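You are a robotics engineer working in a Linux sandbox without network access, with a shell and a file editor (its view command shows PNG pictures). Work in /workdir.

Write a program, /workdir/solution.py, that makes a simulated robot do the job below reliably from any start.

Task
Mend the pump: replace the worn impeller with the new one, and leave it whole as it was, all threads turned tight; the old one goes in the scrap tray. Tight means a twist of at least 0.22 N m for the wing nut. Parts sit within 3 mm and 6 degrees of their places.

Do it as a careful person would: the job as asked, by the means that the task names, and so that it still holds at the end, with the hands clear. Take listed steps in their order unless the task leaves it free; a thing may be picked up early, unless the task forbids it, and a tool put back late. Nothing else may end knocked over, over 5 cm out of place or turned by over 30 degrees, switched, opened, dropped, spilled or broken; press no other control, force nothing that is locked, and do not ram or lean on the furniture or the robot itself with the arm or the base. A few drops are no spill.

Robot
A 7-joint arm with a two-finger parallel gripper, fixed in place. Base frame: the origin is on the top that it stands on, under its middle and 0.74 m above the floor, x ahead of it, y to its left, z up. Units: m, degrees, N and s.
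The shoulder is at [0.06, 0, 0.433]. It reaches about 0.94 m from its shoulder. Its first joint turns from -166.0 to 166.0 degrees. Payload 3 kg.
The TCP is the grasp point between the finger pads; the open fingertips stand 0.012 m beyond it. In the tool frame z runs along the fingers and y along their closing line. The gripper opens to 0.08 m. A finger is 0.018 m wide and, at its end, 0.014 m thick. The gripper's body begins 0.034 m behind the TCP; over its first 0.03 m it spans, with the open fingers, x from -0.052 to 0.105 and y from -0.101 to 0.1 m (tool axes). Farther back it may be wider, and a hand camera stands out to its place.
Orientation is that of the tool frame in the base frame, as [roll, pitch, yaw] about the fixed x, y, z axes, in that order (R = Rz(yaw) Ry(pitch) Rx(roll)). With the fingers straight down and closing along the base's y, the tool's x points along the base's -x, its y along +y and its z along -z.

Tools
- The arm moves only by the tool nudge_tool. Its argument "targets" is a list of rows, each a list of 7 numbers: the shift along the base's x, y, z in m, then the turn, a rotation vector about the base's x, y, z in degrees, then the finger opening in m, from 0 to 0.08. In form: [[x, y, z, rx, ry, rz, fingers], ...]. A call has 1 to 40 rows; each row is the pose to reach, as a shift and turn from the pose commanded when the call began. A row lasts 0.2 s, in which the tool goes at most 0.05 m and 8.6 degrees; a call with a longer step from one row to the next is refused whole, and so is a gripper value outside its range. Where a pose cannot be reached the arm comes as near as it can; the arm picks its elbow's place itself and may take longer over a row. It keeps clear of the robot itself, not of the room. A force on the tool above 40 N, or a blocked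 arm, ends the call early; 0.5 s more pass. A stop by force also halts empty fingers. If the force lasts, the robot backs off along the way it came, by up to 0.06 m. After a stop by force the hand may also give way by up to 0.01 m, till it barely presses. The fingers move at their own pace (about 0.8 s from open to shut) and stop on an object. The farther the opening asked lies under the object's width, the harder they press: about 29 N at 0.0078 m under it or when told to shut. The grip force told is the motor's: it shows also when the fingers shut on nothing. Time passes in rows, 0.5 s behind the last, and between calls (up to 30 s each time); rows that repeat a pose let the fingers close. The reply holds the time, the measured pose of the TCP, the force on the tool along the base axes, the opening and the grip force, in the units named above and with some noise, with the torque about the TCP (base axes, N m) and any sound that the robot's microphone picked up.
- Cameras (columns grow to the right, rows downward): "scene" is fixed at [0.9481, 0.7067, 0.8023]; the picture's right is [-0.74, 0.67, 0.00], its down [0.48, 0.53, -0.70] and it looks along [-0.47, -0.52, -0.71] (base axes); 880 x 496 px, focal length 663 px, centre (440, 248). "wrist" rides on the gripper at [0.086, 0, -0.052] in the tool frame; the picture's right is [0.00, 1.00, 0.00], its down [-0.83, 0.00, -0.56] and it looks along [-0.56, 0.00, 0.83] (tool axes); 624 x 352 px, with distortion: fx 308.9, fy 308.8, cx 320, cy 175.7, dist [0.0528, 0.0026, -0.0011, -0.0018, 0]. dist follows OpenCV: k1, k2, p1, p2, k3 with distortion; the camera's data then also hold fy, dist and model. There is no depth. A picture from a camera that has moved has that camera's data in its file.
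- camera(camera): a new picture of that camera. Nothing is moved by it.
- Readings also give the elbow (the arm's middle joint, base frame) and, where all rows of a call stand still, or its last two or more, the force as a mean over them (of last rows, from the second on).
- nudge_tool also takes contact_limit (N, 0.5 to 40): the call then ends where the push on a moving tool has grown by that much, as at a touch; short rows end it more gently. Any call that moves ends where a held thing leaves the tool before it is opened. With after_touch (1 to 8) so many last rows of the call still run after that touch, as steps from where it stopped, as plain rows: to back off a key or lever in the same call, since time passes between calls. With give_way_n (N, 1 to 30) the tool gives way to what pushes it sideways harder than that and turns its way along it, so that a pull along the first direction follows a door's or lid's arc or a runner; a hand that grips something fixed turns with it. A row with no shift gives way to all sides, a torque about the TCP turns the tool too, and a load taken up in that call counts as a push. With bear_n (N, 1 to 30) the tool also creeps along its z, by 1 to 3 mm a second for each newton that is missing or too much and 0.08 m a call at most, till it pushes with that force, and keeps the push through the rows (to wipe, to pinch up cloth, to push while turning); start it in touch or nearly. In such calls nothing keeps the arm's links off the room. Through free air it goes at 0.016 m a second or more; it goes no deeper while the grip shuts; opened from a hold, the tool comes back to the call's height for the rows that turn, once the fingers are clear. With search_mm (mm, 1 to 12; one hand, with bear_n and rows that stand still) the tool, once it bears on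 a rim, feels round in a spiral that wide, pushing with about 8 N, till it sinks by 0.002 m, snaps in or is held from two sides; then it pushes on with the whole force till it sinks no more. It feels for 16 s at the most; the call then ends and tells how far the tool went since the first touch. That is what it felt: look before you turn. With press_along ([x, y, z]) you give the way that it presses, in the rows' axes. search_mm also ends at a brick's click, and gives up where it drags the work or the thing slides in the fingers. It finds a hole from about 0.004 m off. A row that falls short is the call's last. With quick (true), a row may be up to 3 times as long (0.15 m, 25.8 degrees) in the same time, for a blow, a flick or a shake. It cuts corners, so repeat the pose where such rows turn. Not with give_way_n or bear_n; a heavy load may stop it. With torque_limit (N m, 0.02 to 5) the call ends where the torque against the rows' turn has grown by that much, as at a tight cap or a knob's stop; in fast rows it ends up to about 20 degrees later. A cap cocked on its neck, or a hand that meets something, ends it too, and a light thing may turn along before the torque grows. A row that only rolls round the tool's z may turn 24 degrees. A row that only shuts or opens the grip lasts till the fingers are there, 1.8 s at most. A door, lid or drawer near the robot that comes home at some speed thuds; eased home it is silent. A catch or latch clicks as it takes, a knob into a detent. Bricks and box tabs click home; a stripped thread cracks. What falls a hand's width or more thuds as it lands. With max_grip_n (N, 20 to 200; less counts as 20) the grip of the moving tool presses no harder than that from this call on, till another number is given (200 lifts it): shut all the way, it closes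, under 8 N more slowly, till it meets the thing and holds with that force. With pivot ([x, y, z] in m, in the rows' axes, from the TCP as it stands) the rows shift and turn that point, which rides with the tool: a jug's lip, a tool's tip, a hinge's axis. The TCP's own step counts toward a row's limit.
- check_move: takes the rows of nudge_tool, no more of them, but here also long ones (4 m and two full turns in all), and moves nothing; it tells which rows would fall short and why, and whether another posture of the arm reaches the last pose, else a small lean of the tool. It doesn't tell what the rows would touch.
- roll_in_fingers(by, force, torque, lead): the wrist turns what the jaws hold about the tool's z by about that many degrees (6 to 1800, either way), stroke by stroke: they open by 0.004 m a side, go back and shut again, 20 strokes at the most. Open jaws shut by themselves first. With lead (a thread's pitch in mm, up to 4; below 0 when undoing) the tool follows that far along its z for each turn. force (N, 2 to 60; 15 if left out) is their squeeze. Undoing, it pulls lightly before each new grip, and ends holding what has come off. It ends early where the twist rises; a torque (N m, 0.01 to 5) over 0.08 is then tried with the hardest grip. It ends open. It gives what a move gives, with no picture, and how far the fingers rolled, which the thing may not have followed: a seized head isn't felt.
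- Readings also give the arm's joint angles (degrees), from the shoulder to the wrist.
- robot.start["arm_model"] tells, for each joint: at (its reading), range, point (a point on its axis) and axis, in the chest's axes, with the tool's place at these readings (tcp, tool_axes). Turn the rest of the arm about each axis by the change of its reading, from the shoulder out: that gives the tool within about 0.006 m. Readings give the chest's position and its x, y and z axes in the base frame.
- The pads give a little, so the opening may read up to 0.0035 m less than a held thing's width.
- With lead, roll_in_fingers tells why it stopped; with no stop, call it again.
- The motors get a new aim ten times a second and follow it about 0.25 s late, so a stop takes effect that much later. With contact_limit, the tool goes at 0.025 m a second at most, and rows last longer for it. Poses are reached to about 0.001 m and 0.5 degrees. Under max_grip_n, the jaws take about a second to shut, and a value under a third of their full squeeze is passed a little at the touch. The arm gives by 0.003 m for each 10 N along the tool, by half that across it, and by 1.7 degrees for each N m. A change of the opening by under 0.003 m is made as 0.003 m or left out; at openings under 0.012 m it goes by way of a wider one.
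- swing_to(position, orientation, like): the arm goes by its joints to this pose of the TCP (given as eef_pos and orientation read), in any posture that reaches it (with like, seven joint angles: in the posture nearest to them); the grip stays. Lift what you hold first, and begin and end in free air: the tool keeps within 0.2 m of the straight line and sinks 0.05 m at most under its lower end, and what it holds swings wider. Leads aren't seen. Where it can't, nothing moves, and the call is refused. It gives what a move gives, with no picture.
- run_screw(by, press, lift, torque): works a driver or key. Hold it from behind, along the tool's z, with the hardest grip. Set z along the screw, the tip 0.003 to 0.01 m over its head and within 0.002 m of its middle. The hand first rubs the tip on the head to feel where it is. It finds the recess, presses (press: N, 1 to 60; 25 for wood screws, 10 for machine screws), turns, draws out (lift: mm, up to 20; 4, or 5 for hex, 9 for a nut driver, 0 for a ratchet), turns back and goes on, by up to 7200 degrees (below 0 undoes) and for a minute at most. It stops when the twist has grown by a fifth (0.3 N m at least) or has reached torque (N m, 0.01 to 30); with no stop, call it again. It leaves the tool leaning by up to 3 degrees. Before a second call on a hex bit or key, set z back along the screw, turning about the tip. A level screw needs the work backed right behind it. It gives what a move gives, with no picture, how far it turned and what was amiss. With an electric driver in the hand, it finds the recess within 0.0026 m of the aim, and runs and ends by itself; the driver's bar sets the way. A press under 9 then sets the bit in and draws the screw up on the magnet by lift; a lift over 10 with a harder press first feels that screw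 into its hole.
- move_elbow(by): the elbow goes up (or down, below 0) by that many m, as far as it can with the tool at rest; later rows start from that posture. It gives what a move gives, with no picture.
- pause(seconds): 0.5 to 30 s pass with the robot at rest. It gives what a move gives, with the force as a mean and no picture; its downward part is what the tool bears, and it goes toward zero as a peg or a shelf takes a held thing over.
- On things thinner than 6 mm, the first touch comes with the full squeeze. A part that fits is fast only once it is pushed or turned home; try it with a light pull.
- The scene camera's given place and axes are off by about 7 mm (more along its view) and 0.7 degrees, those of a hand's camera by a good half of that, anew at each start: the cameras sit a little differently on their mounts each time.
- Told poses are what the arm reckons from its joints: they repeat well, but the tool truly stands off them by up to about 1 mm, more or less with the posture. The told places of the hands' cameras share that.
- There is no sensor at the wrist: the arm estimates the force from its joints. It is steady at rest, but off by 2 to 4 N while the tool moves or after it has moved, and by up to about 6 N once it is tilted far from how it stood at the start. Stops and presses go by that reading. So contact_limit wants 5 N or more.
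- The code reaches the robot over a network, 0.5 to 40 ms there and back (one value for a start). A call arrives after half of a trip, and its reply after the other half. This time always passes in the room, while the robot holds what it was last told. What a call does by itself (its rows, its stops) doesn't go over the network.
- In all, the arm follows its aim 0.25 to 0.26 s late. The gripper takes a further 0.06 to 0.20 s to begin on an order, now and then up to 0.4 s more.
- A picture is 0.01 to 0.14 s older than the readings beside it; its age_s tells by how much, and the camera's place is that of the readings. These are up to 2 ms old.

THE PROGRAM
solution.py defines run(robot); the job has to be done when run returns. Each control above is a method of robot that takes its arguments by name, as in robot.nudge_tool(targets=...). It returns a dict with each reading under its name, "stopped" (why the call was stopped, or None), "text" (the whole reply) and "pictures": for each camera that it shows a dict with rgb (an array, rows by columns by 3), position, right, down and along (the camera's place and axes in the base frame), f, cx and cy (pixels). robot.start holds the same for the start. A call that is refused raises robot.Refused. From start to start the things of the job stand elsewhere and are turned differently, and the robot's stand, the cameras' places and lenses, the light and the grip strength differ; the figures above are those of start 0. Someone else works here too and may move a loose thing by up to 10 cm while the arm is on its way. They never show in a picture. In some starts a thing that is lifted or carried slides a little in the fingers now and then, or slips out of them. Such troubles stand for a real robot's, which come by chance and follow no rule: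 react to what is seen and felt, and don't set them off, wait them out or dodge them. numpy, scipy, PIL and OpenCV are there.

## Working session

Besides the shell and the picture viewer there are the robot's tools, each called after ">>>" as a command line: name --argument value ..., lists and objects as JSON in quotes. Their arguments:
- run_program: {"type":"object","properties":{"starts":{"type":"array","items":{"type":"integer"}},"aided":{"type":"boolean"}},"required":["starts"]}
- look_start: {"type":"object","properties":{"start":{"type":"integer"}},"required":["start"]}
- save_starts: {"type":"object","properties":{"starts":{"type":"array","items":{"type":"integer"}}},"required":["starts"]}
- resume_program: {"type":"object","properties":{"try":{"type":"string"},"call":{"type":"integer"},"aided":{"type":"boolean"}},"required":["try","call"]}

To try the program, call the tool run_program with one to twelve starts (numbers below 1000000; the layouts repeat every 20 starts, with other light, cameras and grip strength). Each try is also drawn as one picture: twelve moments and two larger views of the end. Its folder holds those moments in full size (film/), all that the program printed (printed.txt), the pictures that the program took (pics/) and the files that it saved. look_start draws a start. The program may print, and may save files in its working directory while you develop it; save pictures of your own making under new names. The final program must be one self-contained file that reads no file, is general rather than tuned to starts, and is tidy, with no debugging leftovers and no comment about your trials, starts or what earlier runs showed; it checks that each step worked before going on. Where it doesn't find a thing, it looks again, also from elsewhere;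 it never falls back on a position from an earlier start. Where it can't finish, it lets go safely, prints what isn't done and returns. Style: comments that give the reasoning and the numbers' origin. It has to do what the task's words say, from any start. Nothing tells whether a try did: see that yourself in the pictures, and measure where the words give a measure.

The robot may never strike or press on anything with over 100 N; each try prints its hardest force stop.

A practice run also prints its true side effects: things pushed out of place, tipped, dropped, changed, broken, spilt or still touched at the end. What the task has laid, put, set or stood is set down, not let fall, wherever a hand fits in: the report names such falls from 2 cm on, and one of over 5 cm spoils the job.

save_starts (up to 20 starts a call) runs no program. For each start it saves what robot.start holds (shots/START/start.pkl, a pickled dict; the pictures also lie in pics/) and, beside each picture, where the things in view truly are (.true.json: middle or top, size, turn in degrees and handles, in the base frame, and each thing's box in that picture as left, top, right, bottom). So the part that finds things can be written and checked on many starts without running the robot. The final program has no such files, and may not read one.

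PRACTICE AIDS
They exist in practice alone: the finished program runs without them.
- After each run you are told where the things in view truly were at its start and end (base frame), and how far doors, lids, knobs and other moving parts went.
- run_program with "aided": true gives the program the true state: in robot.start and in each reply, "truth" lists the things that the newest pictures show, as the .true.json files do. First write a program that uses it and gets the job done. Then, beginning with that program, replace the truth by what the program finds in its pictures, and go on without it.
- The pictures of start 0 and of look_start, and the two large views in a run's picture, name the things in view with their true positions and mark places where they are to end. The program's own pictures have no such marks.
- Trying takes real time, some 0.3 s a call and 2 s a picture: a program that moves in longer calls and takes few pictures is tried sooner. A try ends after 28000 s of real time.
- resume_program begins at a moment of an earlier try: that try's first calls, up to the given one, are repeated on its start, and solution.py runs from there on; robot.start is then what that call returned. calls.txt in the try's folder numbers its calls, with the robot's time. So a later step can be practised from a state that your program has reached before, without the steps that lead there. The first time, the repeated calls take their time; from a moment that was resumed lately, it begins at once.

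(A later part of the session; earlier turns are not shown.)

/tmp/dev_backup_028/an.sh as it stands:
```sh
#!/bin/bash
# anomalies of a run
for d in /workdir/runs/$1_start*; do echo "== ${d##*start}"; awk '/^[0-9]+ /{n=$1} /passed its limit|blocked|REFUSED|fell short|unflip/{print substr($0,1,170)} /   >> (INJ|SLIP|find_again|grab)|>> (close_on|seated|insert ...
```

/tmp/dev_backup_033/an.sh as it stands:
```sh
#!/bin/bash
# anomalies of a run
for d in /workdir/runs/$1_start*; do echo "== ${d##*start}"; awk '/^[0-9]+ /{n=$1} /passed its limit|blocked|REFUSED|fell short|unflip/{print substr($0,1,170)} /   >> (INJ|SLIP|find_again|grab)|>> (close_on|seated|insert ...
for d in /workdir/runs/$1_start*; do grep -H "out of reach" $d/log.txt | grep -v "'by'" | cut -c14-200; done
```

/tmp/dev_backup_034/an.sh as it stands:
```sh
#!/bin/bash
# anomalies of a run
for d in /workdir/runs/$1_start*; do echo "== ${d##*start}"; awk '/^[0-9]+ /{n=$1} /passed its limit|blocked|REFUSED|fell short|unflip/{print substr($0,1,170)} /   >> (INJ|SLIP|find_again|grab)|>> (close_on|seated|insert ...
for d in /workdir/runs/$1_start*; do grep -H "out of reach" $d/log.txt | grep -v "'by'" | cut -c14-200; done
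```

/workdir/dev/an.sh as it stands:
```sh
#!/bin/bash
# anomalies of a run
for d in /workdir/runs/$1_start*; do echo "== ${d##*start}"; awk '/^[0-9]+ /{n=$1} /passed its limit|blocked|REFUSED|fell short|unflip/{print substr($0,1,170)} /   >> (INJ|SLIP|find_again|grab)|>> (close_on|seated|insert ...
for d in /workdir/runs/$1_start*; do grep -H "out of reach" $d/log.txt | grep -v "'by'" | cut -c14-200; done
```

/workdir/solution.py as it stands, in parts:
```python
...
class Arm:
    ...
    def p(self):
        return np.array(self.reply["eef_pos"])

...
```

```bash
cd /workdir && ls runs | tail -6 && bash dev/an.sh 036 25; for d in runs/036_start*; do echo $d; grep ">> run_down" $d/log.txt; grep ">> seated" $d/log.txt; done
```

```text
035_start215
035_start218
036_start204
036_start213
036_start214
036_start215
== 204
== 213
370 SLIPPED
395 find_again ('cup', '[680.0, 146.6, 0.0] y-49.1', 0, True)
566 seated ('yoke', False, [-4.7, -3.1, 1.1], 0.5, 2.7)
586 watch ('yoke', False, '[670.3, -50.7, -0.0] y28.3', 2)
598 SLIPPED
616 find_again ('yoke', '[670.8, -51.0, 0.0] y28.0', 0, True)
646 watch ('first', False, '[603.0, -113.6, 0.0] y78.8', 2)
651 watch ('first', False, '[627.6, -128.9, -0.0] y74.7', 2)
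924 SLIPPED
941 find_again ('third', '[741.4, -195.6, 7.6] y-173.0', 90, False)
947 grab ('third', -30)
974 find_again ('third', '[741.6, 136.2, 0.0] y77.0', 0, True)
== 214
130 SLIPPED
138 find_again ('first', '[529.0, 148.0, 106.0] y129.8', 0, False)
410 SLIPPED
427 find_again ('worn', '[597.2, 132.2, 12.7] y144.7', 37, False)
433 grab ('worn', 43.99999999999999)
547 SLIPPED
564 find_again ('first', '[689.0, -101.0, 13.0] y93.0', 124, False)
570 grab ('first', 0.0)
597 find_again ('first', '[777.3, -15.5, 11.0] y162.7', 122, False)
602 grab ('first', 0)
632 find_again ('first', '[618.6, 231.7, 11.0] y112.7', 122, False)
637 grab ('first', 52)
638 SLIPPED
656 find_again ('first', '[675.2, 248.2, 11.0] y104.6', 122, False)
661 grab ('first', 52)
689 find_again ('first', '[623.5, 234.1, 0.0] y49.7', 0, True)
== 215
535 watch ('first', False, '[58.8, -681.5, -0.0] y66.3', 2)
666 watch ('second', False, '[195.1, -620.8, -0.0] y-9.7', 1)
runs/036_start204
   >> run_down ('first wing nut', 6.078, 0.65, 0.0148)
   >> run_down ('second wing nut', 6.118, 0.57, 0.0148)
   >> run_down ('third wing nut', 6.083, 0.57, 0.0148)
   >> seated ('new impeller', True, [0.7, 0.1, -0.7], 0.4, 0.7)
   >> seated ('cup', True, [0.0, 0.0, 0.5], 0.0, 0.0)
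   >> seated ('yoke', True, [0.8, -0.0, 0.1], -0.3, 0.3)
runs/036_start213
   >> run_down ('first wing nut', 6.075, 0.57, 0.0149)
   >> run_down ('second wing nut', 6.122, 0.62, 0.0149)
   >> run_down ('third wing nut', 6.148, 0.56, 0.0152)
   >> seated ('new impeller', True, [0.6, -0.2, -0.6], 1.3, 1.1)
   >> seated ('cup', True, [0.0, 0.0, 0.4], 0.0, 0.0)
   >> seated ('yoke', False, [-4.7, -3.1, 1.1], 0.5, 2.7)
   >> seated ('yoke', True, [0.6, 0.7, -0.4], -0.2, 0.1)
runs/036_start214
   >> run_down ('first wing nut', 6.058, 0.56, 0.0149)
   >> run_down ('second wing nut', 6.096, 0.57, 0.0152)
   >> run_down ('third wing nut', 6.093, 0.59, 0.0149)
   >> seated ('new impeller', True, [0.3, 0.1, -0.1], 1.3, 2.2)
   >> seated ('cup', True, [0.0, 0.0, 0.9], 0.0, 0.0)
   >> seated ('yoke', True, [0.2, 0.4, 0.5], -0.3, 0.4)
runs/036_start215
   >> run_down ('first wing nut', 6.086, 0.57, 0.015)
   >> run_down ('second wing nut', 6.103, 0.57, 0.0148)
   >> run_down ('third wing nut', 6.101, 0.57, 0.0148)
   >> seated ('new impeller', True, [0.7, -0.3, -0.3], 0.6, 0.4)
   >> seated ('cup', True, [0.0, 0.0, 1.2], 0.0, 0.0)
   >> seated ('yoke', True, [-0.5, -0.4, 0.2], 0.4, 1.0)
```

```bash
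cd /workdir && cat dev/p[1-9]_*.py > solution.py && python dev/lint.py; diff solution.py dev/solution_035.py; wc -l solution.py; sed -n 1,27p solution.py; grep -n "open(\|pickle\|truth\|print(" solution.py
```

```text
attributes not found: ['Refused', 'fun', 'move_elbow', 'nudge_tool', 'start', 'x']
checked
1554,1555c1554
<             yaw = last.yaw + wrap(part.pose.yaw - last.yaw, part.shape.period or 1)   # of those alike, the least turn
<             part.pose = Pose(at_height(part.pose.p, 0), spin(yaw))
---
>             part.pose = Pose(at_height(part.pose.p, 0), spin(part.pose.yaw))
1868 solution.py
"""Mend the pump: wing nuts, yoke and cup off, the worn impeller into the scrap tray, the new one in, all back on.

Things are found by laying models of their outlines on the hand camera's pictures, after that camera has been
calibrated on the yoke. The models' sizes, the seats' heights and the thread are measured from pictures of the
parts and by touch; the hand's sizes and the arm's give are the robot's data. Each part is looked at again just
before it is taken, since it may have been moved, and one that slips is looked for and stood up again.
Lengths are in m, angles in degrees, forces in N.
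"""
from functools import cached_property, partial
from itertools import product

import numpy as np
import cv2
from scipy.ndimage import gaussian_filter
from scipy.optimize import least_squares, minimize
from scipy.spatial.transform import Rotation as Rot

UP = np.array([0.0, 0.0, 1.0])


class Trouble(Exception):
    """A step did not work and cannot be put right."""


class Lost(Trouble):
    """A part has slipped out of the fingers, or does not stand where it was put."""

1862:        print("The pump is mended.")
1864:        print(f"Stopped: {trouble}. Not done: {'; '.join(name for name, _ in steps)}.")
1868:        print(f"The hand could not be taken clear: {trouble}.")
```

View /workdir/runs/036_start214/film.png

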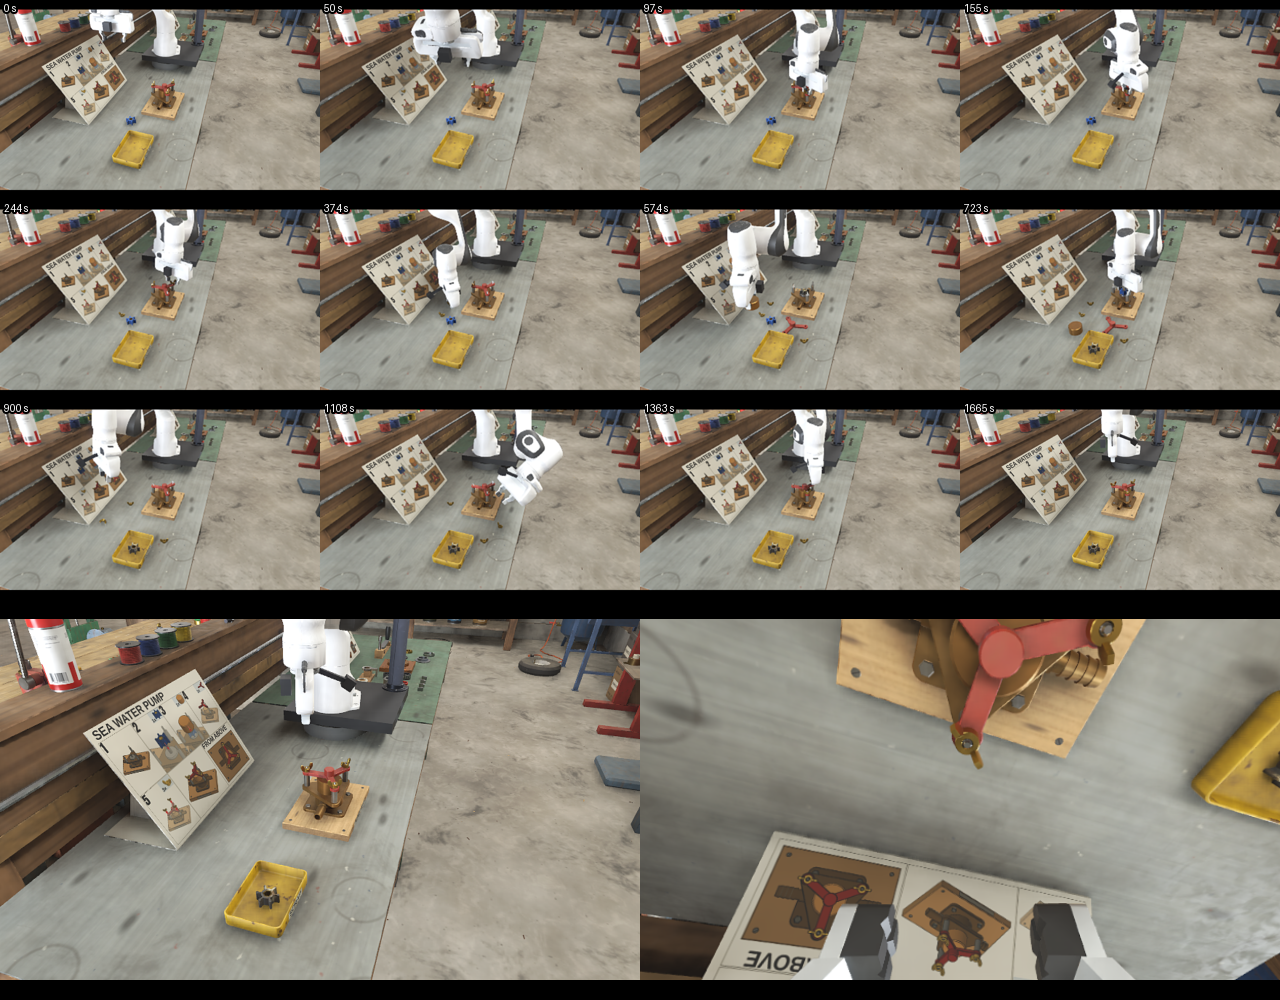

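```bash
cd /workdir && cat dev/p[1-9]_*.py | cmp - solution.py && cp solution.py dev/solution_037.py && ls runs | sed 's/.*start//' | sort -n | uniq | awk '$1>=200' | tr '\n' ' '; ls shots 2>/dev/null | sort -n | awk '$1>=200' | tr '\n' ' '
```

```text
200 202 203 204 207 208 209 211 213 214 215 218 
```

>>> run_program --starts '[321,325,326,330,332,336,337,339,344,353,354,355]'

```text
start 321: the program ran to its end; ended at 1400 s after 920 calls; force stops 0; side effects: none; picture: runs/037_start321/film.png
truly, at the start (base frame, m): new impeller middle [0.244, 0.119, 0.01], turned 36.0 degrees; impeller cup middle [0.48, 0.07, 0.076], turned 180.0 degrees; clamp yoke middle [0.48, 0.056, 0.105], turned 180.0 degrees; wing nut middle [0.48, 0.014, 0.109], turned 180.0 degrees; wing nut middle [0.529, 0.098, 0.109], turned 180.0 degrees; wing nut middle [0.432, 0.098, 0.109], turned 180.0 degrees; pump scrap top [0.81, 0.05, 0.004], turned 180.0 degrees; pump leaflet middle [0.61, -0.294, 0.133], turned 178.0 degrees; wire spool middle [0.418, -0.477, 0.323], turned -125.0 degrees; penetrating oil can middle [0.62, -0.49, 0.381], turned 0.0 degrees; lid middle [0.62, -0.49, 0.453], turned 0.0 degrees
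truly, at the end (base frame, m): impeller cup middle [0.479, 0.07, 0.076], turned 180.0 degrees; clamp yoke middle [0.479, 0.055, 0.104], turned 180.0 degrees; wing nut middle [0.48, 0.014, 0.109], turned -57.0 degrees; wing nut middle [0.529, 0.098, 0.109], turned -33.0 degrees; wing nut middle [0.432, 0.098, 0.109], turned -35.0 degrees; worn impeller middle [0.81, 0.053, 0.014], turned 154.0 degrees; pump scrap top [0.811, 0.05, 0.004], turned 180.0 degrees; pump leaflet middle [0.61, -0.294, 0.133], turned 178.0 degrees; scrap tray middle [0.811, 0.05, 0.015], turned 180.0 degrees
The pump is mended.

start 325: the program ran to its end; ended at 1389 s after 930 calls; force stops 0; side effects: none; picture: runs/037_start325/film.png
truly, at the start (base frame, m): new impeller middle [0.277, 0.025, 0.01], turned 138.0 degrees; impeller cup middle [0.48, 0.07, 0.076], turned 180.0 degrees; clamp yoke middle [0.48, 0.056, 0.105], turned 180.0 degrees; wing nut middle [0.48, 0.014, 0.109], turned 180.0 degrees; wing nut middle [0.529, 0.098, 0.109], turned 180.0 degrees; wing nut middle [0.432, 0.098, 0.109], turned 180.0 degrees; pump scrap top [0.81, 0.05, 0.004], turned 180.0 degrees
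truly, at the end (base frame, m): impeller cup middle [0.48, 0.069, 0.076], turned 175.0 degrees; clamp yoke middle [0.48, 0.056, 0.104], turned 180.0 degrees; wing nut middle [0.48, 0.014, 0.109], turned -101.0 degrees; wing nut middle [0.529, 0.098, 0.109], turned -75.0 degrees; wing nut middle [0.432, 0.098, 0.109], turned -90.0 degrees; worn impeller middle [0.813, 0.051, 0.014], turned 154.0 degrees; pump scrap top [0.811, 0.05, 0.004], turned 180.0 degrees; pump leaflet middle [0.587, -0.254, 0.133], turned -173.0 degrees; scrap tray middle [0.811, 0.05, 0.015], turned 180.0 degrees
The pump is mended.

start 326: the program ran to its end; ended at 1415 s after 932 calls; force stops 0; side effects: none; picture: runs/037_start326/film.png
truly, at the start (base frame, m): new impeller middle [0.34, 0.243, 0.01], turned 87.0 degrees; impeller cup middle [0.29, 0.389, 0.076], turned -135.0 degrees; clamp yoke middle [0.3, 0.379, 0.105], turned -135.0 degrees; wing nut middle [0.329, 0.349, 0.109], turned -135.0 degrees; wing nut middle [0.304, 0.443, 0.109], turned -135.0 degrees; wing nut middle [0.236, 0.374, 0.109], turned -135.0 degrees; pump scrap top [0.537, 0.608, 0.004], turned -135.0 degrees; pump leaflet middle [0.534, 0.176, 0.133], turned -125.0 degrees; penetrating oil can middle [0.785, 0.092, 0.381], turned 45.0 degrees
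truly, at the end (base frame, m): impeller cup middle [0.289, 0.389, 0.076], turned -135.0 degrees; clamp yoke middle [0.3, 0.38, 0.104], turned -135.0 degrees; wing nut middle [0.304, 0.443, 0.109], turned 24.0 degrees; wing nut middle [0.329, 0.349, 0.109], turned 1.0 degrees; wing nut middle [0.236, 0.374, 0.109], turned -163.0 degrees; worn impeller middle [0.526, 0.598, 0.014], turned -158.0 degrees; pump scrap top [0.538, 0.609, 0.004], turned -135.0 degrees; pump leaflet middle [0.534, 0.176, 0.133], turned -125.0 degrees; scrap tray middle [0.538, 0.609, 0.015], turned -135.0 degrees
The pump is mended.

start 330: the program ran to its end; ended at 1467 s after 960 calls; force stops 0; side effects: none; picture: runs/037_start330/film.png
truly, at the start (base frame, m): new impeller middle [0.447, 0.304, 0.01], turned 4.0 degrees; impeller cup middle [0.48, 0.17, 0.076], turned 180.0 degrees; clamp yoke middle [0.48, 0.156, 0.105], turned 180.0 degrees; wing nut middle [0.48, 0.114, 0.109], turned 180.0 degrees; wing nut middle [0.529, 0.198, 0.109], turned 180.0 degrees; wing nut middle [0.432, 0.198, 0.109], turned 180.0 degrees; pump scrap top [0.81, 0.15, 0.004], turned 180.0 degrees; pump leaflet middle [0.507, -0.125, 0.133], turned -169.0 degrees; penetrating oil can middle [0.62, -0.39, 0.381], turned 0.0 degrees
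truly, at the end (base frame, m): impeller cup middle [0.48, 0.17, 0.076], turned -180.0 degrees; clamp yoke middle [0.48, 0.156, 0.104], turned 179.0 degrees; wing nut middle [0.48, 0.114, 0.109], turned -79.0 degrees; wing nut middle [0.529, 0.198, 0.109], turned -18.0 degrees; wing nut middle [0.432, 0.198, 0.109], turned -69.0 degrees; worn impeller middle [0.813, 0.149, 0.014], turned 101.0 degrees; pump scrap top [0.811, 0.15, 0.004], turned 180.0 degrees; pump leaflet middle [0.507, -0.125, 0.133], turned -169.0 degrees; scrap tray middle [0.811, 0.15, 0.015], turned 180.0 degrees
The pump is mended.

start 332: the program ran to its end; ended at 1524 s after 981 calls; force stops 0; side effects: none; picture: runs/037_start332/film.png
truly, at the start (base frame, m): new impeller middle [0.265, -0.348, 0.01], turned -117.0 degrees; impeller cup middle [0.389, -0.29, 0.076], turned 135.0 degrees; clamp yoke middle [0.379, -0.3, 0.105], turned 135.0 degrees; wing nut middle [0.349, -0.33, 0.109], turned 135.0 degrees; wing nut middle [0.443, -0.304, 0.109], turned 135.0 degrees; wing nut middle [0.374, -0.236, 0.109], turned 135.0 degrees; pump scrap top [0.608, -0.537, 0.004], turned 135.0 degrees; pump leaflet middle [0.264, -0.568, 0.133], turned 131.0 degrees; penetrating oil can middle [0.092, -0.785, 0.381], turned -45.0 degrees
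truly, at the end (base frame, m): impeller cup middle [0.389, -0.29, 0.076], turned 135.0 degrees; clamp yoke middle [0.379, -0.3, 0.104], turned 136.0 degrees; wing nut middle [0.349, -0.33, 0.109], turned -143.0 degrees; wing nut middle [0.443, -0.304, 0.109], turned -120.0 degrees; wing nut middle [0.374, -0.236, 0.109], turned -128.0 degrees; worn impeller middle [0.611, -0.54, 0.014], turned 105.0 degrees; pump scrap top [0.609, -0.538, 0.004], turned 135.0 degrees; pump leaflet middle [0.264, -0.568, 0.133], turned 131.0 degrees; scrap tray middle [0.609, -0.538, 0.015], turned 135.0 degrees
The pump is mended.

start 336: the program ran to its end; ended at 1334 s after 872 calls; force stops 0; side effects: none; picture: runs/037_start336/film.png
truly, at the start (base frame, m): new impeller middle [0.484, -0.027, 0.01], turned -164.0 degrees; impeller cup middle [0.43, 0.12, 0.076], turned 180.0 degrees; clamp yoke middle [0.43, 0.106, 0.105], turned 180.0 degrees; wing nut middle [0.43, 0.064, 0.109], turned 180.0 degrees; wing nut middle [0.479, 0.148, 0.109], turned 180.0 degrees; wing nut middle [0.382, 0.148, 0.109], turned 180.0 degrees; pump scrap top [0.76, 0.1, 0.004], turned 180.0 degrees
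truly, at the end (base frame, m): impeller cup middle [0.43, 0.119, 0.076], turned -180.0 degrees; clamp yoke middle [0.43, 0.106, 0.104], turned 180.0 degrees; wing nut middle [0.43, 0.064, 0.109], turned -86.0 degrees; wing nut middle [0.479, 0.148, 0.109], turned -18.0 degrees; wing nut middle [0.382, 0.148, 0.109], turned -72.0 degrees; worn impeller middle [0.765, 0.099, 0.014], turned 98.0 degrees; pump scrap top [0.76, 0.1, 0.004], turned 180.0 degrees; pump leaflet middle [0.442, -0.245, 0.133], turned -178.0 degrees; scrap tray middle [0.76, 0.1, 0.015], turned 180.0 degrees
The pump is mended.

start 337: the program ran to its end; ended at 1400 s after 922 calls; force stops 0; side effects: none; picture: runs/037_start337/film.png
truly, at the start (base frame, m): new impeller middle [0.356, 0.092, 0.01], turned -113.0 degrees; impeller cup middle [0.361, 0.318, 0.076], turned -135.0 degrees; clamp yoke middle [0.371, 0.308, 0.105], turned -135.0 degrees; wing nut middle [0.4, 0.279, 0.109], turned -135.0 degrees; wing nut middle [0.375, 0.372, 0.109], turned -135.0 degrees; wing nut middle [0.306, 0.304, 0.109], turned -135.0 degrees; pump scrap top [0.608, 0.538, 0.004], turned -135.0 degrees
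truly, at the end (base frame, m): impeller cup middle [0.361, 0.319, 0.076], turned -135.0 degrees; clamp yoke middle [0.371, 0.308, 0.104], turned -135.0 degrees; wing nut middle [0.4, 0.279, 0.109], turned -73.0 degrees; wing nut middle [0.375, 0.372, 0.109], turned -41.0 degrees; wing nut middle [0.306, 0.304, 0.109], turned -58.0 degrees; worn impeller middle [0.612, 0.539, 0.014], turned -166.0 degrees; pump scrap top [0.608, 0.538, 0.004], turned -135.0 degrees; pump leaflet middle [0.669, 0.167, 0.133], turned -140.0 degrees; scrap tray middle [0.608, 0.538, 0.015], turned -135.0 degrees
The pump is mended.

start 339: the program ran to its end; ended at 1387 s after 918 calls; force stops 0; side effects: none; picture: runs/037_start339/film.png
truly, at the start (base frame, m): new impeller middle [0.237, 0.187, 0.01], turned -95.0 degrees; impeller cup middle [0.43, 0.07, 0.076], turned 180.0 degrees; clamp yoke middle [0.43, 0.056, 0.105], turned 180.0 degrees; wing nut middle [0.43, 0.014, 0.109], turned 180.0 degrees; wing nut middle [0.479, 0.098, 0.109], turned 180.0 degrees; wing nut middle [0.382, 0.098, 0.109], turned 180.0 degrees; pump scrap top [0.76, 0.05, 0.004], turned 180.0 degrees
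truly, at the end (base frame, m): impeller cup middle [0.43, 0.07, 0.076], turned 180.0 degrees; clamp yoke middle [0.431, 0.056, 0.104], turned 180.0 degrees; wing nut middle [0.43, 0.014, 0.109], turned -49.0 degrees; wing nut middle [0.479, 0.098, 0.109], turned -62.0 degrees; wing nut middle [0.382, 0.098, 0.109], turned -31.0 degrees; worn impeller middle [0.764, 0.051, 0.014], turned 154.0 degrees; pump scrap top [0.76, 0.05, 0.004], turned 180.0 degrees; pump leaflet middle [0.401, -0.21, 0.133], turned -171.0 degrees; scrap tray middle [0.76, 0.05, 0.015], turned 180.0 degrees
The pump is mended.

start 344: the program ran to its end; ended at 1489 s after 999 calls; force stops 0; side effects: none; picture: runs/037_start344/film.png
truly, at the start (base frame, m): new impeller middle [0.318, 0.151, 0.01], turned 9.0 degrees; impeller cup middle [0.48, 0.12, 0.076], turned 180.0 degrees; clamp yoke middle [0.48, 0.106, 0.105], turned 180.0 degrees; wing nut middle [0.48, 0.064, 0.109], turned -180.0 degrees; wing nut middle [0.528, 0.148, 0.109], turned -180.0 degrees; wing nut middle [0.432, 0.148, 0.109], turned -180.0 degrees; pump scrap top [0.81, 0.1, 0.004], turned 180.0 degrees; pump leaflet middle [0.403, -0.16, 0.133], turned -176.0 degrees; scrap tray middle [0.81, 0.1, 0.015], turned 180.0 degrees
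truly, at the end (base frame, m): impeller cup middle [0.48, 0.12, 0.076], turned 177.0 degrees; clamp yoke middle [0.48, 0.107, 0.104], turned 180.0 degrees; wing nut middle [0.48, 0.064, 0.109], turned -52.0 degrees; wing nut middle [0.528, 0.148, 0.109], turned -68.0 degrees; wing nut middle [0.432, 0.148, 0.109], turned -39.0 degrees; worn impeller middle [0.809, 0.103, 0.014], turned 98.0 degrees; pump scrap top [0.81, 0.1, 0.004], turned -180.0 degrees; pump leaflet middle [0.403, -0.16, 0.133], turned -176.0 degrees; scrap tray middle [0.81, 0.1, 0.015], turned -180.0 degrees
The pump is mended.

start 353: the program ran to its end; ended at 1482 s after 974 calls; force stops 0; side effects: none; picture: runs/037_start353/film.png
truly, at the start (base frame, m): new impeller middle [0.348, 0.201, 0.01], turned 165.0 degrees; impeller cup middle [0.48, 0.07, 0.076], turned 180.0 degrees; clamp yoke middle [0.48, 0.056, 0.105], turned 180.0 degrees; wing nut middle [0.48, 0.014, 0.109], turned 180.0 degrees; wing nut middle [0.529, 0.098, 0.109], turned 180.0 degrees; wing nut middle [0.432, 0.098, 0.109], turned 180.0 degrees; pump scrap top [0.81, 0.05, 0.004], turned 180.0 degrees; pump leaflet middle [0.416, -0.232, 0.133], turned 163.0 degrees
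truly, at the end (base frame, m): impeller cup middle [0.48, 0.07, 0.076], turned 174.0 degrees; clamp yoke middle [0.48, 0.056, 0.104], turned 180.0 degrees; wing nut middle [0.48, 0.014, 0.109], turned -86.0 degrees; wing nut middle [0.529, 0.098, 0.109], turned -69.0 degrees; wing nut middle [0.432, 0.098, 0.109], turned -80.0 degrees; worn impeller middle [0.813, 0.051, 0.014], turned 154.0 degrees; pump scrap top [0.81, 0.05, 0.004], turned 180.0 degrees; pump leaflet middle [0.416, -0.232, 0.133], turned 163.0 degrees; scrap tray middle [0.81, 0.05, 0.015], turned 180.0 degrees
The pump is mended.

start 354: the program ran to its end; ended at 1417 s after 924 calls; force stops 0; side effects: none; picture: runs/037_start354/film.png
truly, at the start (base frame, m): new impeller middle [0.658, 0.019, 0.01], turned 36.0 degrees; impeller cup middle [0.48, 0.12, 0.076], turned 180.0 degrees; clamp yoke middle [0.48, 0.106, 0.105], turned 180.0 degrees; wing nut middle [0.48, 0.064, 0.109], turned 180.0 degrees; wing nut middle [0.529, 0.148, 0.109], turned 180.0 degrees; wing nut middle [0.432, 0.148, 0.109], turned 180.0 degrees; pump scrap top [0.81, 0.1, 0.004], turned 180.0 degrees
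truly, at the end (base frame, m): impeller cup middle [0.48, 0.12, 0.076], turned -180.0 degrees; clamp yoke middle [0.481, 0.106, 0.104], turned -180.0 degrees; wing nut middle [0.48, 0.064, 0.109], turned -53.0 degrees; wing nut middle [0.529, 0.148, 0.109], turned -23.0 degrees; wing nut middle [0.432, 0.148, 0.109], turned -81.0 degrees; worn impeller middle [0.808, 0.103, 0.014], turned 98.0 degrees; pump scrap top [0.811, 0.1, 0.004], turned 180.0 degrees; pump leaflet middle [0.528, -0.251, 0.133], turned -178.0 degrees; scrap tray middle [0.811, 0.1, 0.015], turned 180.0 degrees
The pump is mended.

start 355: the program ran to its end; ended at 1357 s after 878 calls; force stops 0; side effects: none; picture: runs/037_start355/film.png
truly, at the start (base frame, m): new impeller middle [0.064, -0.23, 0.01], turned 173.0 degrees; impeller cup middle [0.07, -0.48, 0.076], turned 90.0 degrees; clamp yoke middle [0.056, -0.48, 0.105], turned 90.0 degrees; wing nut middle [0.014, -0.48, 0.109], turned 90.0 degrees; wing nut middle [0.098, -0.528, 0.109], turned 90.0 degrees; wing nut middle [0.098, -0.431, 0.109], turned 90.0 degrees; pump scrap top [0.05, -0.81, 0.004], turned 90.0 degrees
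truly, at the end (base frame, m): impeller cup middle [0.071, -0.48, 0.076], turned 90.0 degrees; clamp yoke middle [0.057, -0.48, 0.104], turned 90.0 degrees; wing nut middle [0.014, -0.48, 0.109], turned -145.0 degrees; wing nut middle [0.098, -0.528, 0.109], turned -114.0 degrees; wing nut middle [0.098, -0.431, 0.109], turned -133.0 degrees; worn impeller middle [0.052, -0.794, 0.014], turned -121.0 degrees; pump scrap top [0.05, -0.81, 0.004], turned 90.0 degrees; pump leaflet middle [-0.174, -0.433, 0.133], turned 94.0 degrees; scrap tray middle [0.05, -0.81, 0.015], turned 90.0 degrees
The pump is mended.
```

```bash
cd /workdir && ls runs/037_start321 && head -5 runs/037_start321/calls.txt && tail -8 runs/037_start321/calls.txt | cut -c1-250; ls runs/037_start321/film; python - <<'EOF'
import glob,re
from PIL import Image, ImageDraw
ds=sorted(glob.glob('runs/037_start*'))
for d in ds+['runs/036_start204','runs/036_start213']:
    L=[l for l in open(d+'/calls.txt')]
    cams=[int(re.match(r'\s*(\d+)',l).group(1)) for l in L if 'camera' in l and re.match(r'\s*\d+',l)]
    print(d[-3:],len(L),len(cams),cams)
W=Image.new('RGB',(3*640,4*360))
for i,d in enumerate(ds):
    im=Image.open(d+'/film.png').convert('RGB').crop((0,619,640,979)); ImageDraw.Draw(im).text((5,5),d[-3:],fill='yellow')
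    W.paste(im,(640*(i%3),360*(i//3)))
W.save('dev/ends_037.png')
EOF
```

```text
calls.txt
film
film.png
pics
printed.txt
solution.py
1 1.7 s nudge_tool
2 4.6 s nudge_tool
3 6.3 s nudge_tool
4 6.3 s camera
5 8.3 s nudge_tool
913 1393.0 s nudge_tool
914 1393.9 s nudge_tool
915 1394.8 s nudge_tool
916 1395.8 s nudge_tool
917 1396.7 s nudge_tool
918 1397.8 s nudge_tool
919 1398.8 s nudge_tool
920 1399.9 s nudge_tool
00_0s.png
01_50s.png
02_91s.png
03_147s.png
04_232s.png
05_322s.png
06_497s.png
07_652s.png
08_805s.png
09_992s.png
10_1159s.png
11_1400s.png
321 920 45 [4, 7, 10, 13, 16, 19, 22, 25, 28, 31, 32, 36, 39, 42, 45, 48, 144, 245, 347, 363, 379, 389, 393, 405, 416, 420, 428, 438, 441, 466, 470, 475, 479, 501, 506, 510, 526, 529, 533, 538, 542, 659, 662, 784, 787]
325 930 42 [3, 6, 9, 12, 15, 18, 21, 24, 27, 30, 31, 35, 38, 134, 235, 337, 353, 369, 379, 383, 395, 406, 410, 418, 427, 430, 438, 441, 465, 469, 473, 476, 499, 502, 518, 521, 525, 529, 656, 659, 796, 800]
326 932 47 [3, 6, 9, 12, 15, 18, 21, 24, 27, 31, 32, 36, 39, 135, 236, 338, 354, 370, 373, 383, 387, 399, 410, 414, 422, 428, 437, 440, 466, 470, 474, 477, 500, 503, 520, 523, 527, 531, 652, 656, 661, 665, 668, 797, 801, 806, 809]
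330 960 51 [3, 6, 9, 12, 15, 18, 21, 24, 27, 31, 32, 36, 39, 135, 237, 338, 354, 370, 380, 384, 396, 407, 411, 419, 430, 435, 444, 454, 458, 481, 485, 490, 493, 515, 518, 528, 530, 533, 535, 538, 540, 544, 547, 565, 568, 572, 575, 703, 706, 833, 837]
332 981 53 [4, 7, 10, 13, 16, 19, 22, 25, 28, 32, 33, 37, 40, 136, 237, 338, 354, 370, 380, 384, 396, 407, 411, 419, 428, 431, 461, 465, 477, 486, 489, 513, 517, 522, 525, 548, 551, 561, 563, 566, 568, 571, 573, 578, 581, 597, 600, 604, 607, 726, 729, 854, 858]
336 872 38 [3, 6, 9, 12, 15, 18, 21, 24, 27, 30, 31, 35, 38, 134, 235, 336, 352, 368, 378, 382, 394, 405, 410, 414, 432, 436, 440, 443, 465, 468, 485, 488, 492, 495, 612, 615, 747, 751]
337 922 40 [3, 6, 9, 12, 15, 18, 21, 24, 27, 30, 31, 35, 38, 134, 235, 337, 353, 369, 379, 383, 395, 406, 410, 418, 428, 432, 455, 459, 463, 466, 488, 491, 507, 510, 515, 519, 645, 649, 786, 790]
339 918 42 [4, 7, 10, 13, 16, 19, 22, 25, 28, 31, 32, 36, 39, 134, 235, 336, 352, 368, 378, 382, 394, 405, 410, 418, 427, 430, 455, 459, 463, 466, 470, 474, 500, 504, 521, 524, 528, 531, 657, 660, 790, 794]
344 999 51 [4, 7, 10, 13, 16, 19, 22, 25, 28, 31, 32, 36, 39, 136, 236, 337, 353, 369, 379, 383, 395, 406, 410, 421, 423, 426, 428, 431, 433, 437, 445, 455, 459, 478, 482, 486, 490, 493, 515, 518, 535, 538, 543, 550, 559, 563, 567, 701, 704, 853, 856]
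353 974 49 [4, 7, 10, 13, 16, 19, 22, 25, 28, 31, 32, 36, 39, 152, 253, 354, 370, 386, 396, 400, 412, 423, 428, 436, 446, 449, 473, 477, 482, 485, 507, 511, 527, 530, 534, 538, 547, 549, 552, 554, 557, 559, 563, 566, 699, 703, 706, 841, 844]
354 924 43 [3, 6, 9, 12, 15, 18, 21, 24, 27, 30, 31, 35, 38, 134, 235, 336, 352, 368, 378, 382, 394, 405, 410, 413, 437, 441, 453, 462, 465, 486, 490, 495, 498, 521, 525, 542, 545, 549, 552, 663, 666, 794, 798]
355 878 40 [3, 6, 9, 12, 15, 18, 21, 24, 27, 30, 31, 35, 38, 134, 235, 336, 352, 368, 378, 382, 394, 406, 410, 418, 428, 432, 455, 459, 463, 466, 488, 491, 507, 510, 515, 518, 626, 630, 750, 754]
204 918 40 [3, 6, 9, 12, 15, 18, 21, 24, 27, 30, 31, 35, 38, 134, 235, 337, 353, 369, 379, 383, 397, 408, 412, 420, 430, 433, 456, 460, 466, 469, 492, 495, 517, 520, 524, 527, 664, 667, 800, 803]
213 1122 80 [3, 6, 9, 12, 15, 18, 21, 24, 27, 30, 31, 35, 38, 134, 235, 337, 353, 369, 376, 378, 381, 383, 386, 388, 401, 404, 411, 421, 425, 437, 448, 453, 461, 471, 474, 501, 505, 510, 513, 535, 539, 563, 566, 576, 586, 591, 594, 604, 606, 609, 611, 614, 616, 620, 623, 639, 642, 646, 651, 655, 659, 779, 782, 917, 920, 929, 931, 934, 936, 939, 941, 951, 962, 964, 967, 969, 972, 974, 978, 981]
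```

View /workdir/dev/ends_037.png

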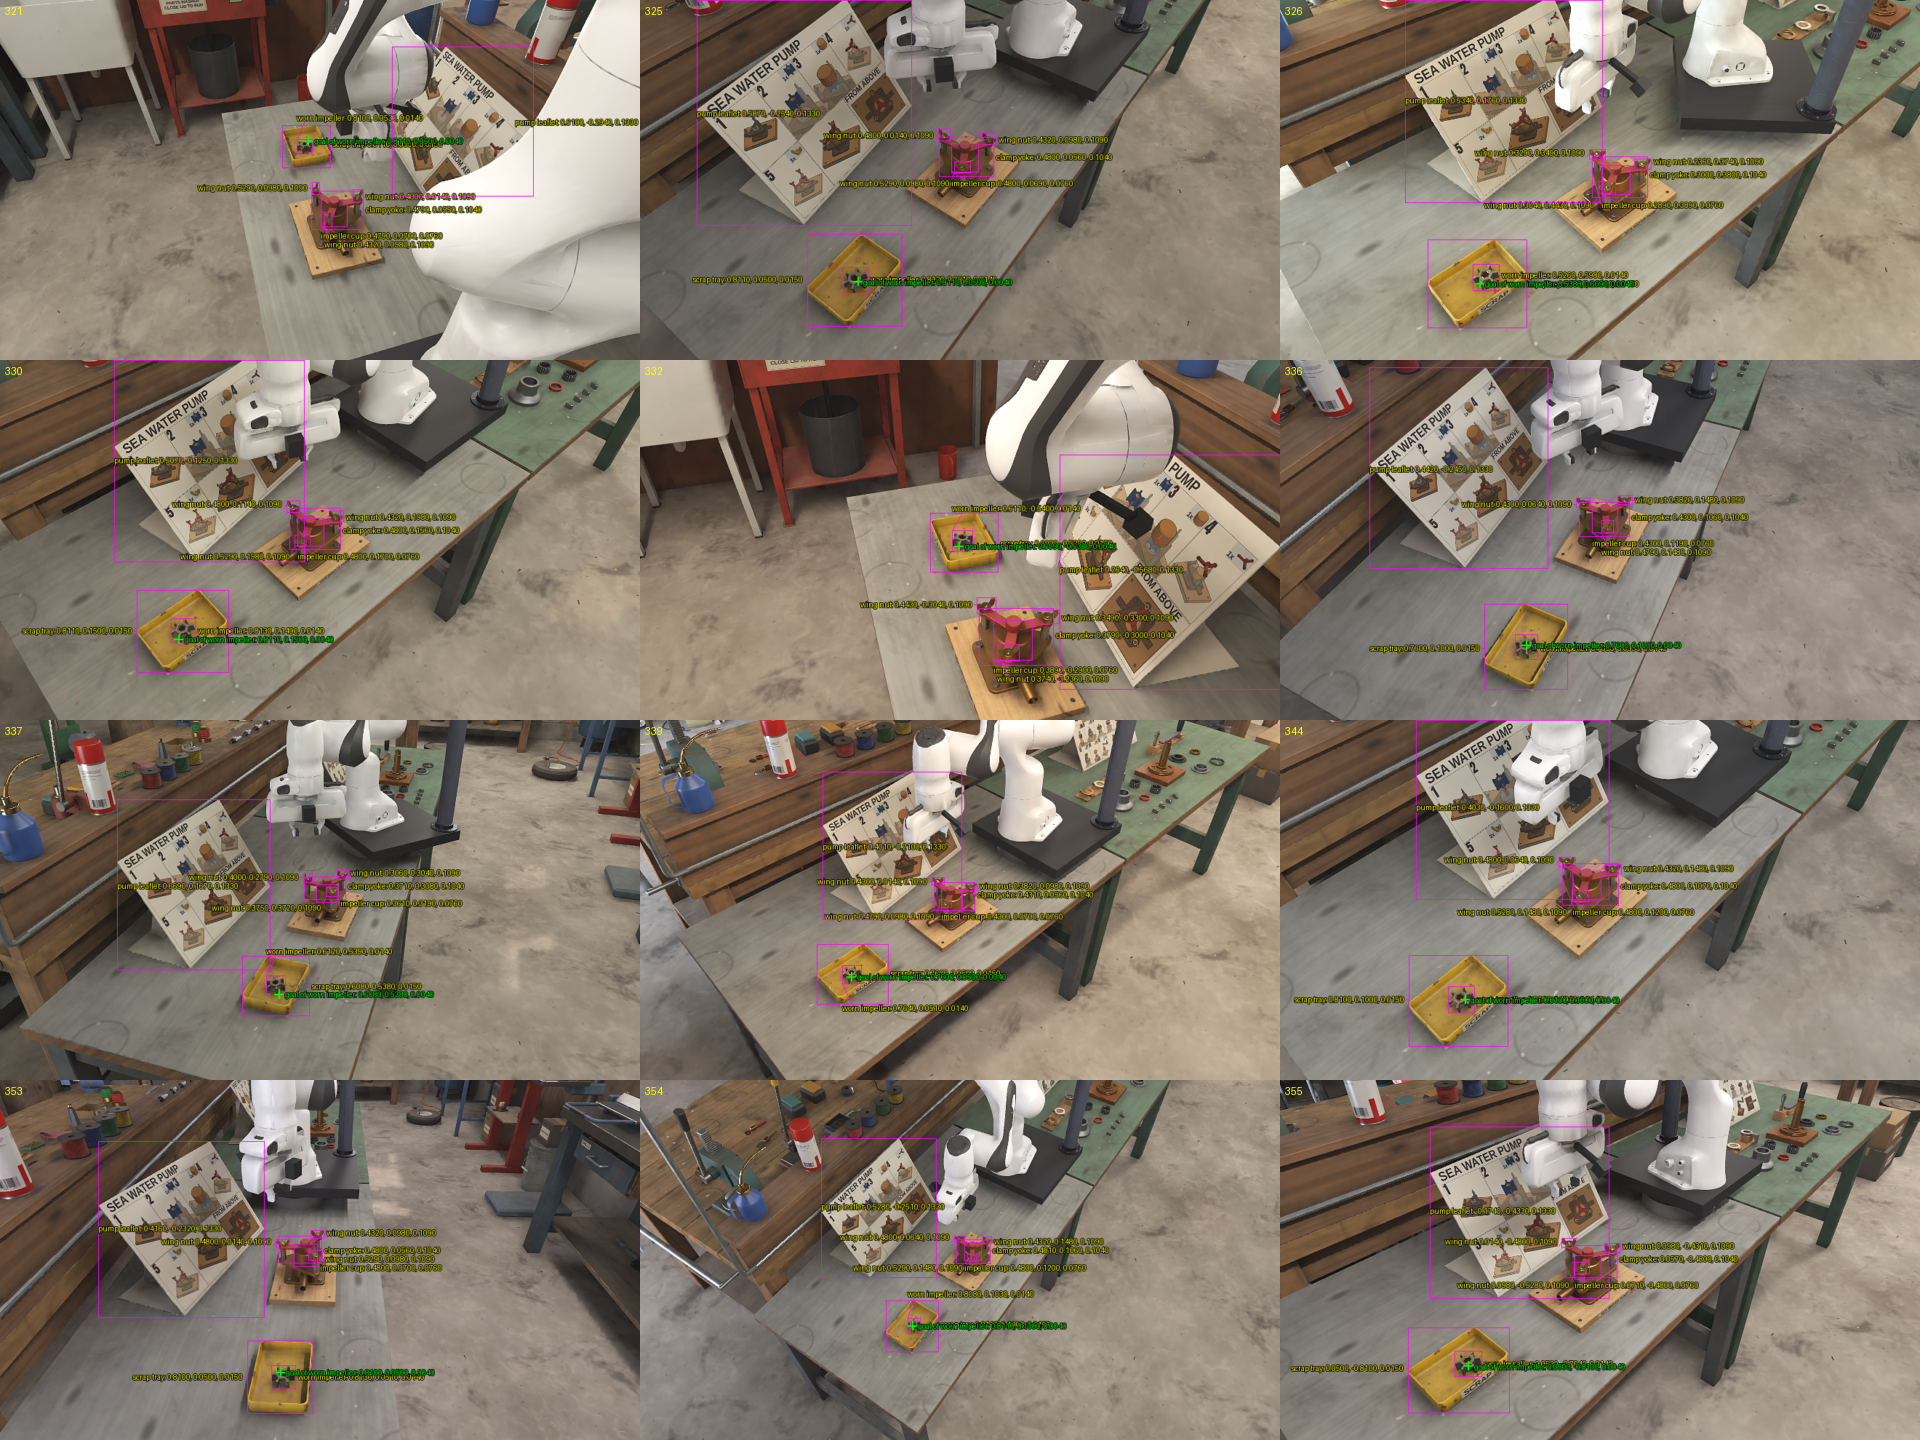

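```bash
cd /workdir && ls runs/037_start330/pics | head -6; python - <<'EOF'
import glob,re
from PIL import Image, ImageDraw
want={330:[518,528,533,547],332:[551,561,566,581],344:[410,421,426,437],353:[538,547,552,566]}
W=Image.new('RGB',(4*468,4*264))
for r,(s,calls) in enumerate(want.items()):
    d=f'runs/037_start{s}'
    cams=[int(l.split()[0]) for l in open(d+'/calls.txt') if 'camera' in l]
    pics=sorted(p for p in glob.glob(d+'/pics/*') if p.endswith(('.png','.jpg')))
    pics=[p for p in pics if not p.split('/')[-1].startswith('000')]
    print(s,len(cams),len(pics),pics[:2])
    for c,k in enumerate(calls):
        im=Image.open(pics[cams.index(k)]).convert('RGB').resize((468,264)); ImageDraw.Draw(im).text((5,5),f'{s} call {k}',fill='yellow')
        W.paste(im,(468*c,264*r))
W.save('dev/slips_037.png')
EOF
cat dev/p[1-9]_*.py | cmp - solution.py && cmp solution.py runs/037_start355/solution.py && echo same-as-tested
```

```text
000_scene.json
000_scene.png
000_wrist.json
000_wrist.png
003_wrist.json
003_wrist.png
330 51 51 ['runs/037_start330/pics/003_wrist.png', 'runs/037_start330/pics/007_wrist.png']
332 53 53 ['runs/037_start332/pics/005_wrist.png', 'runs/037_start332/pics/008_wrist.png']
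344 51 51 ['runs/037_start344/pics/004_wrist.png', 'runs/037_start344/pics/008_wrist.png']
353 49 49 ['runs/037_start353/pics/004_wrist.png', 'runs/037_start353/pics/008_wrist.png']
same-as-tested
```

View /workdir/dev/slips_037.png

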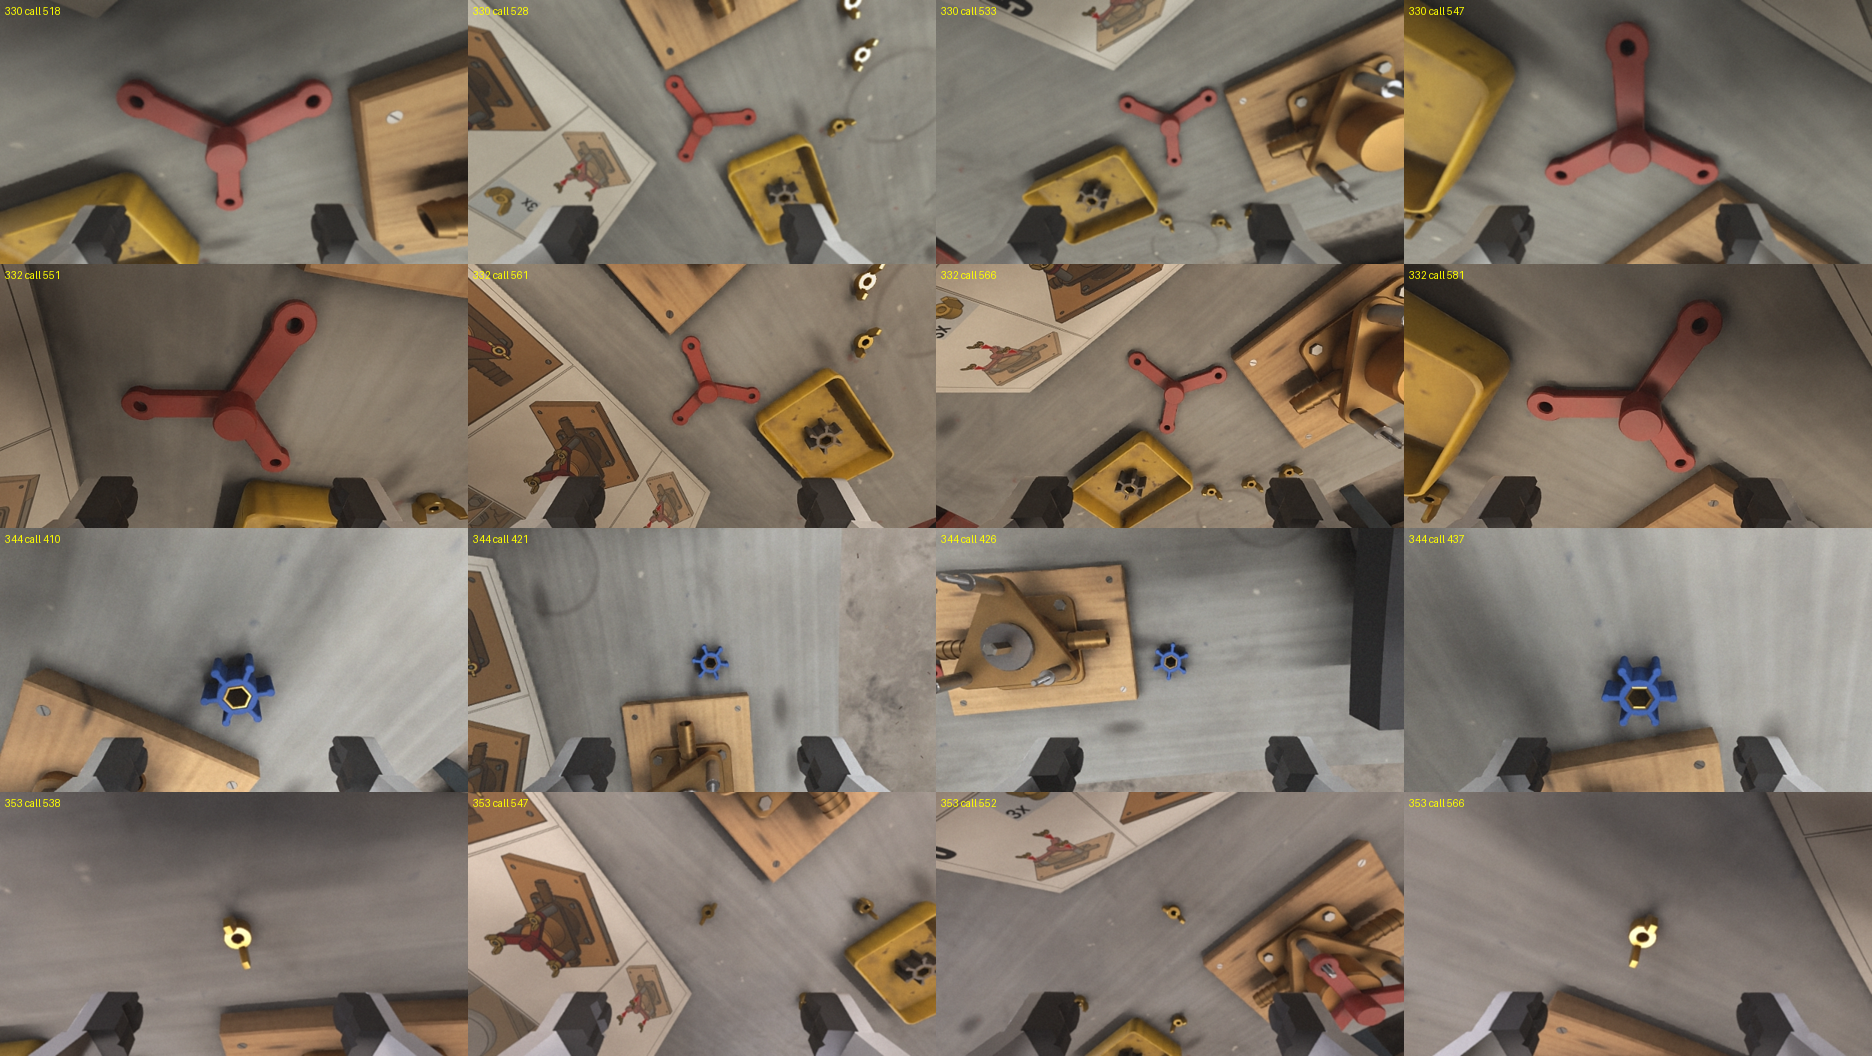

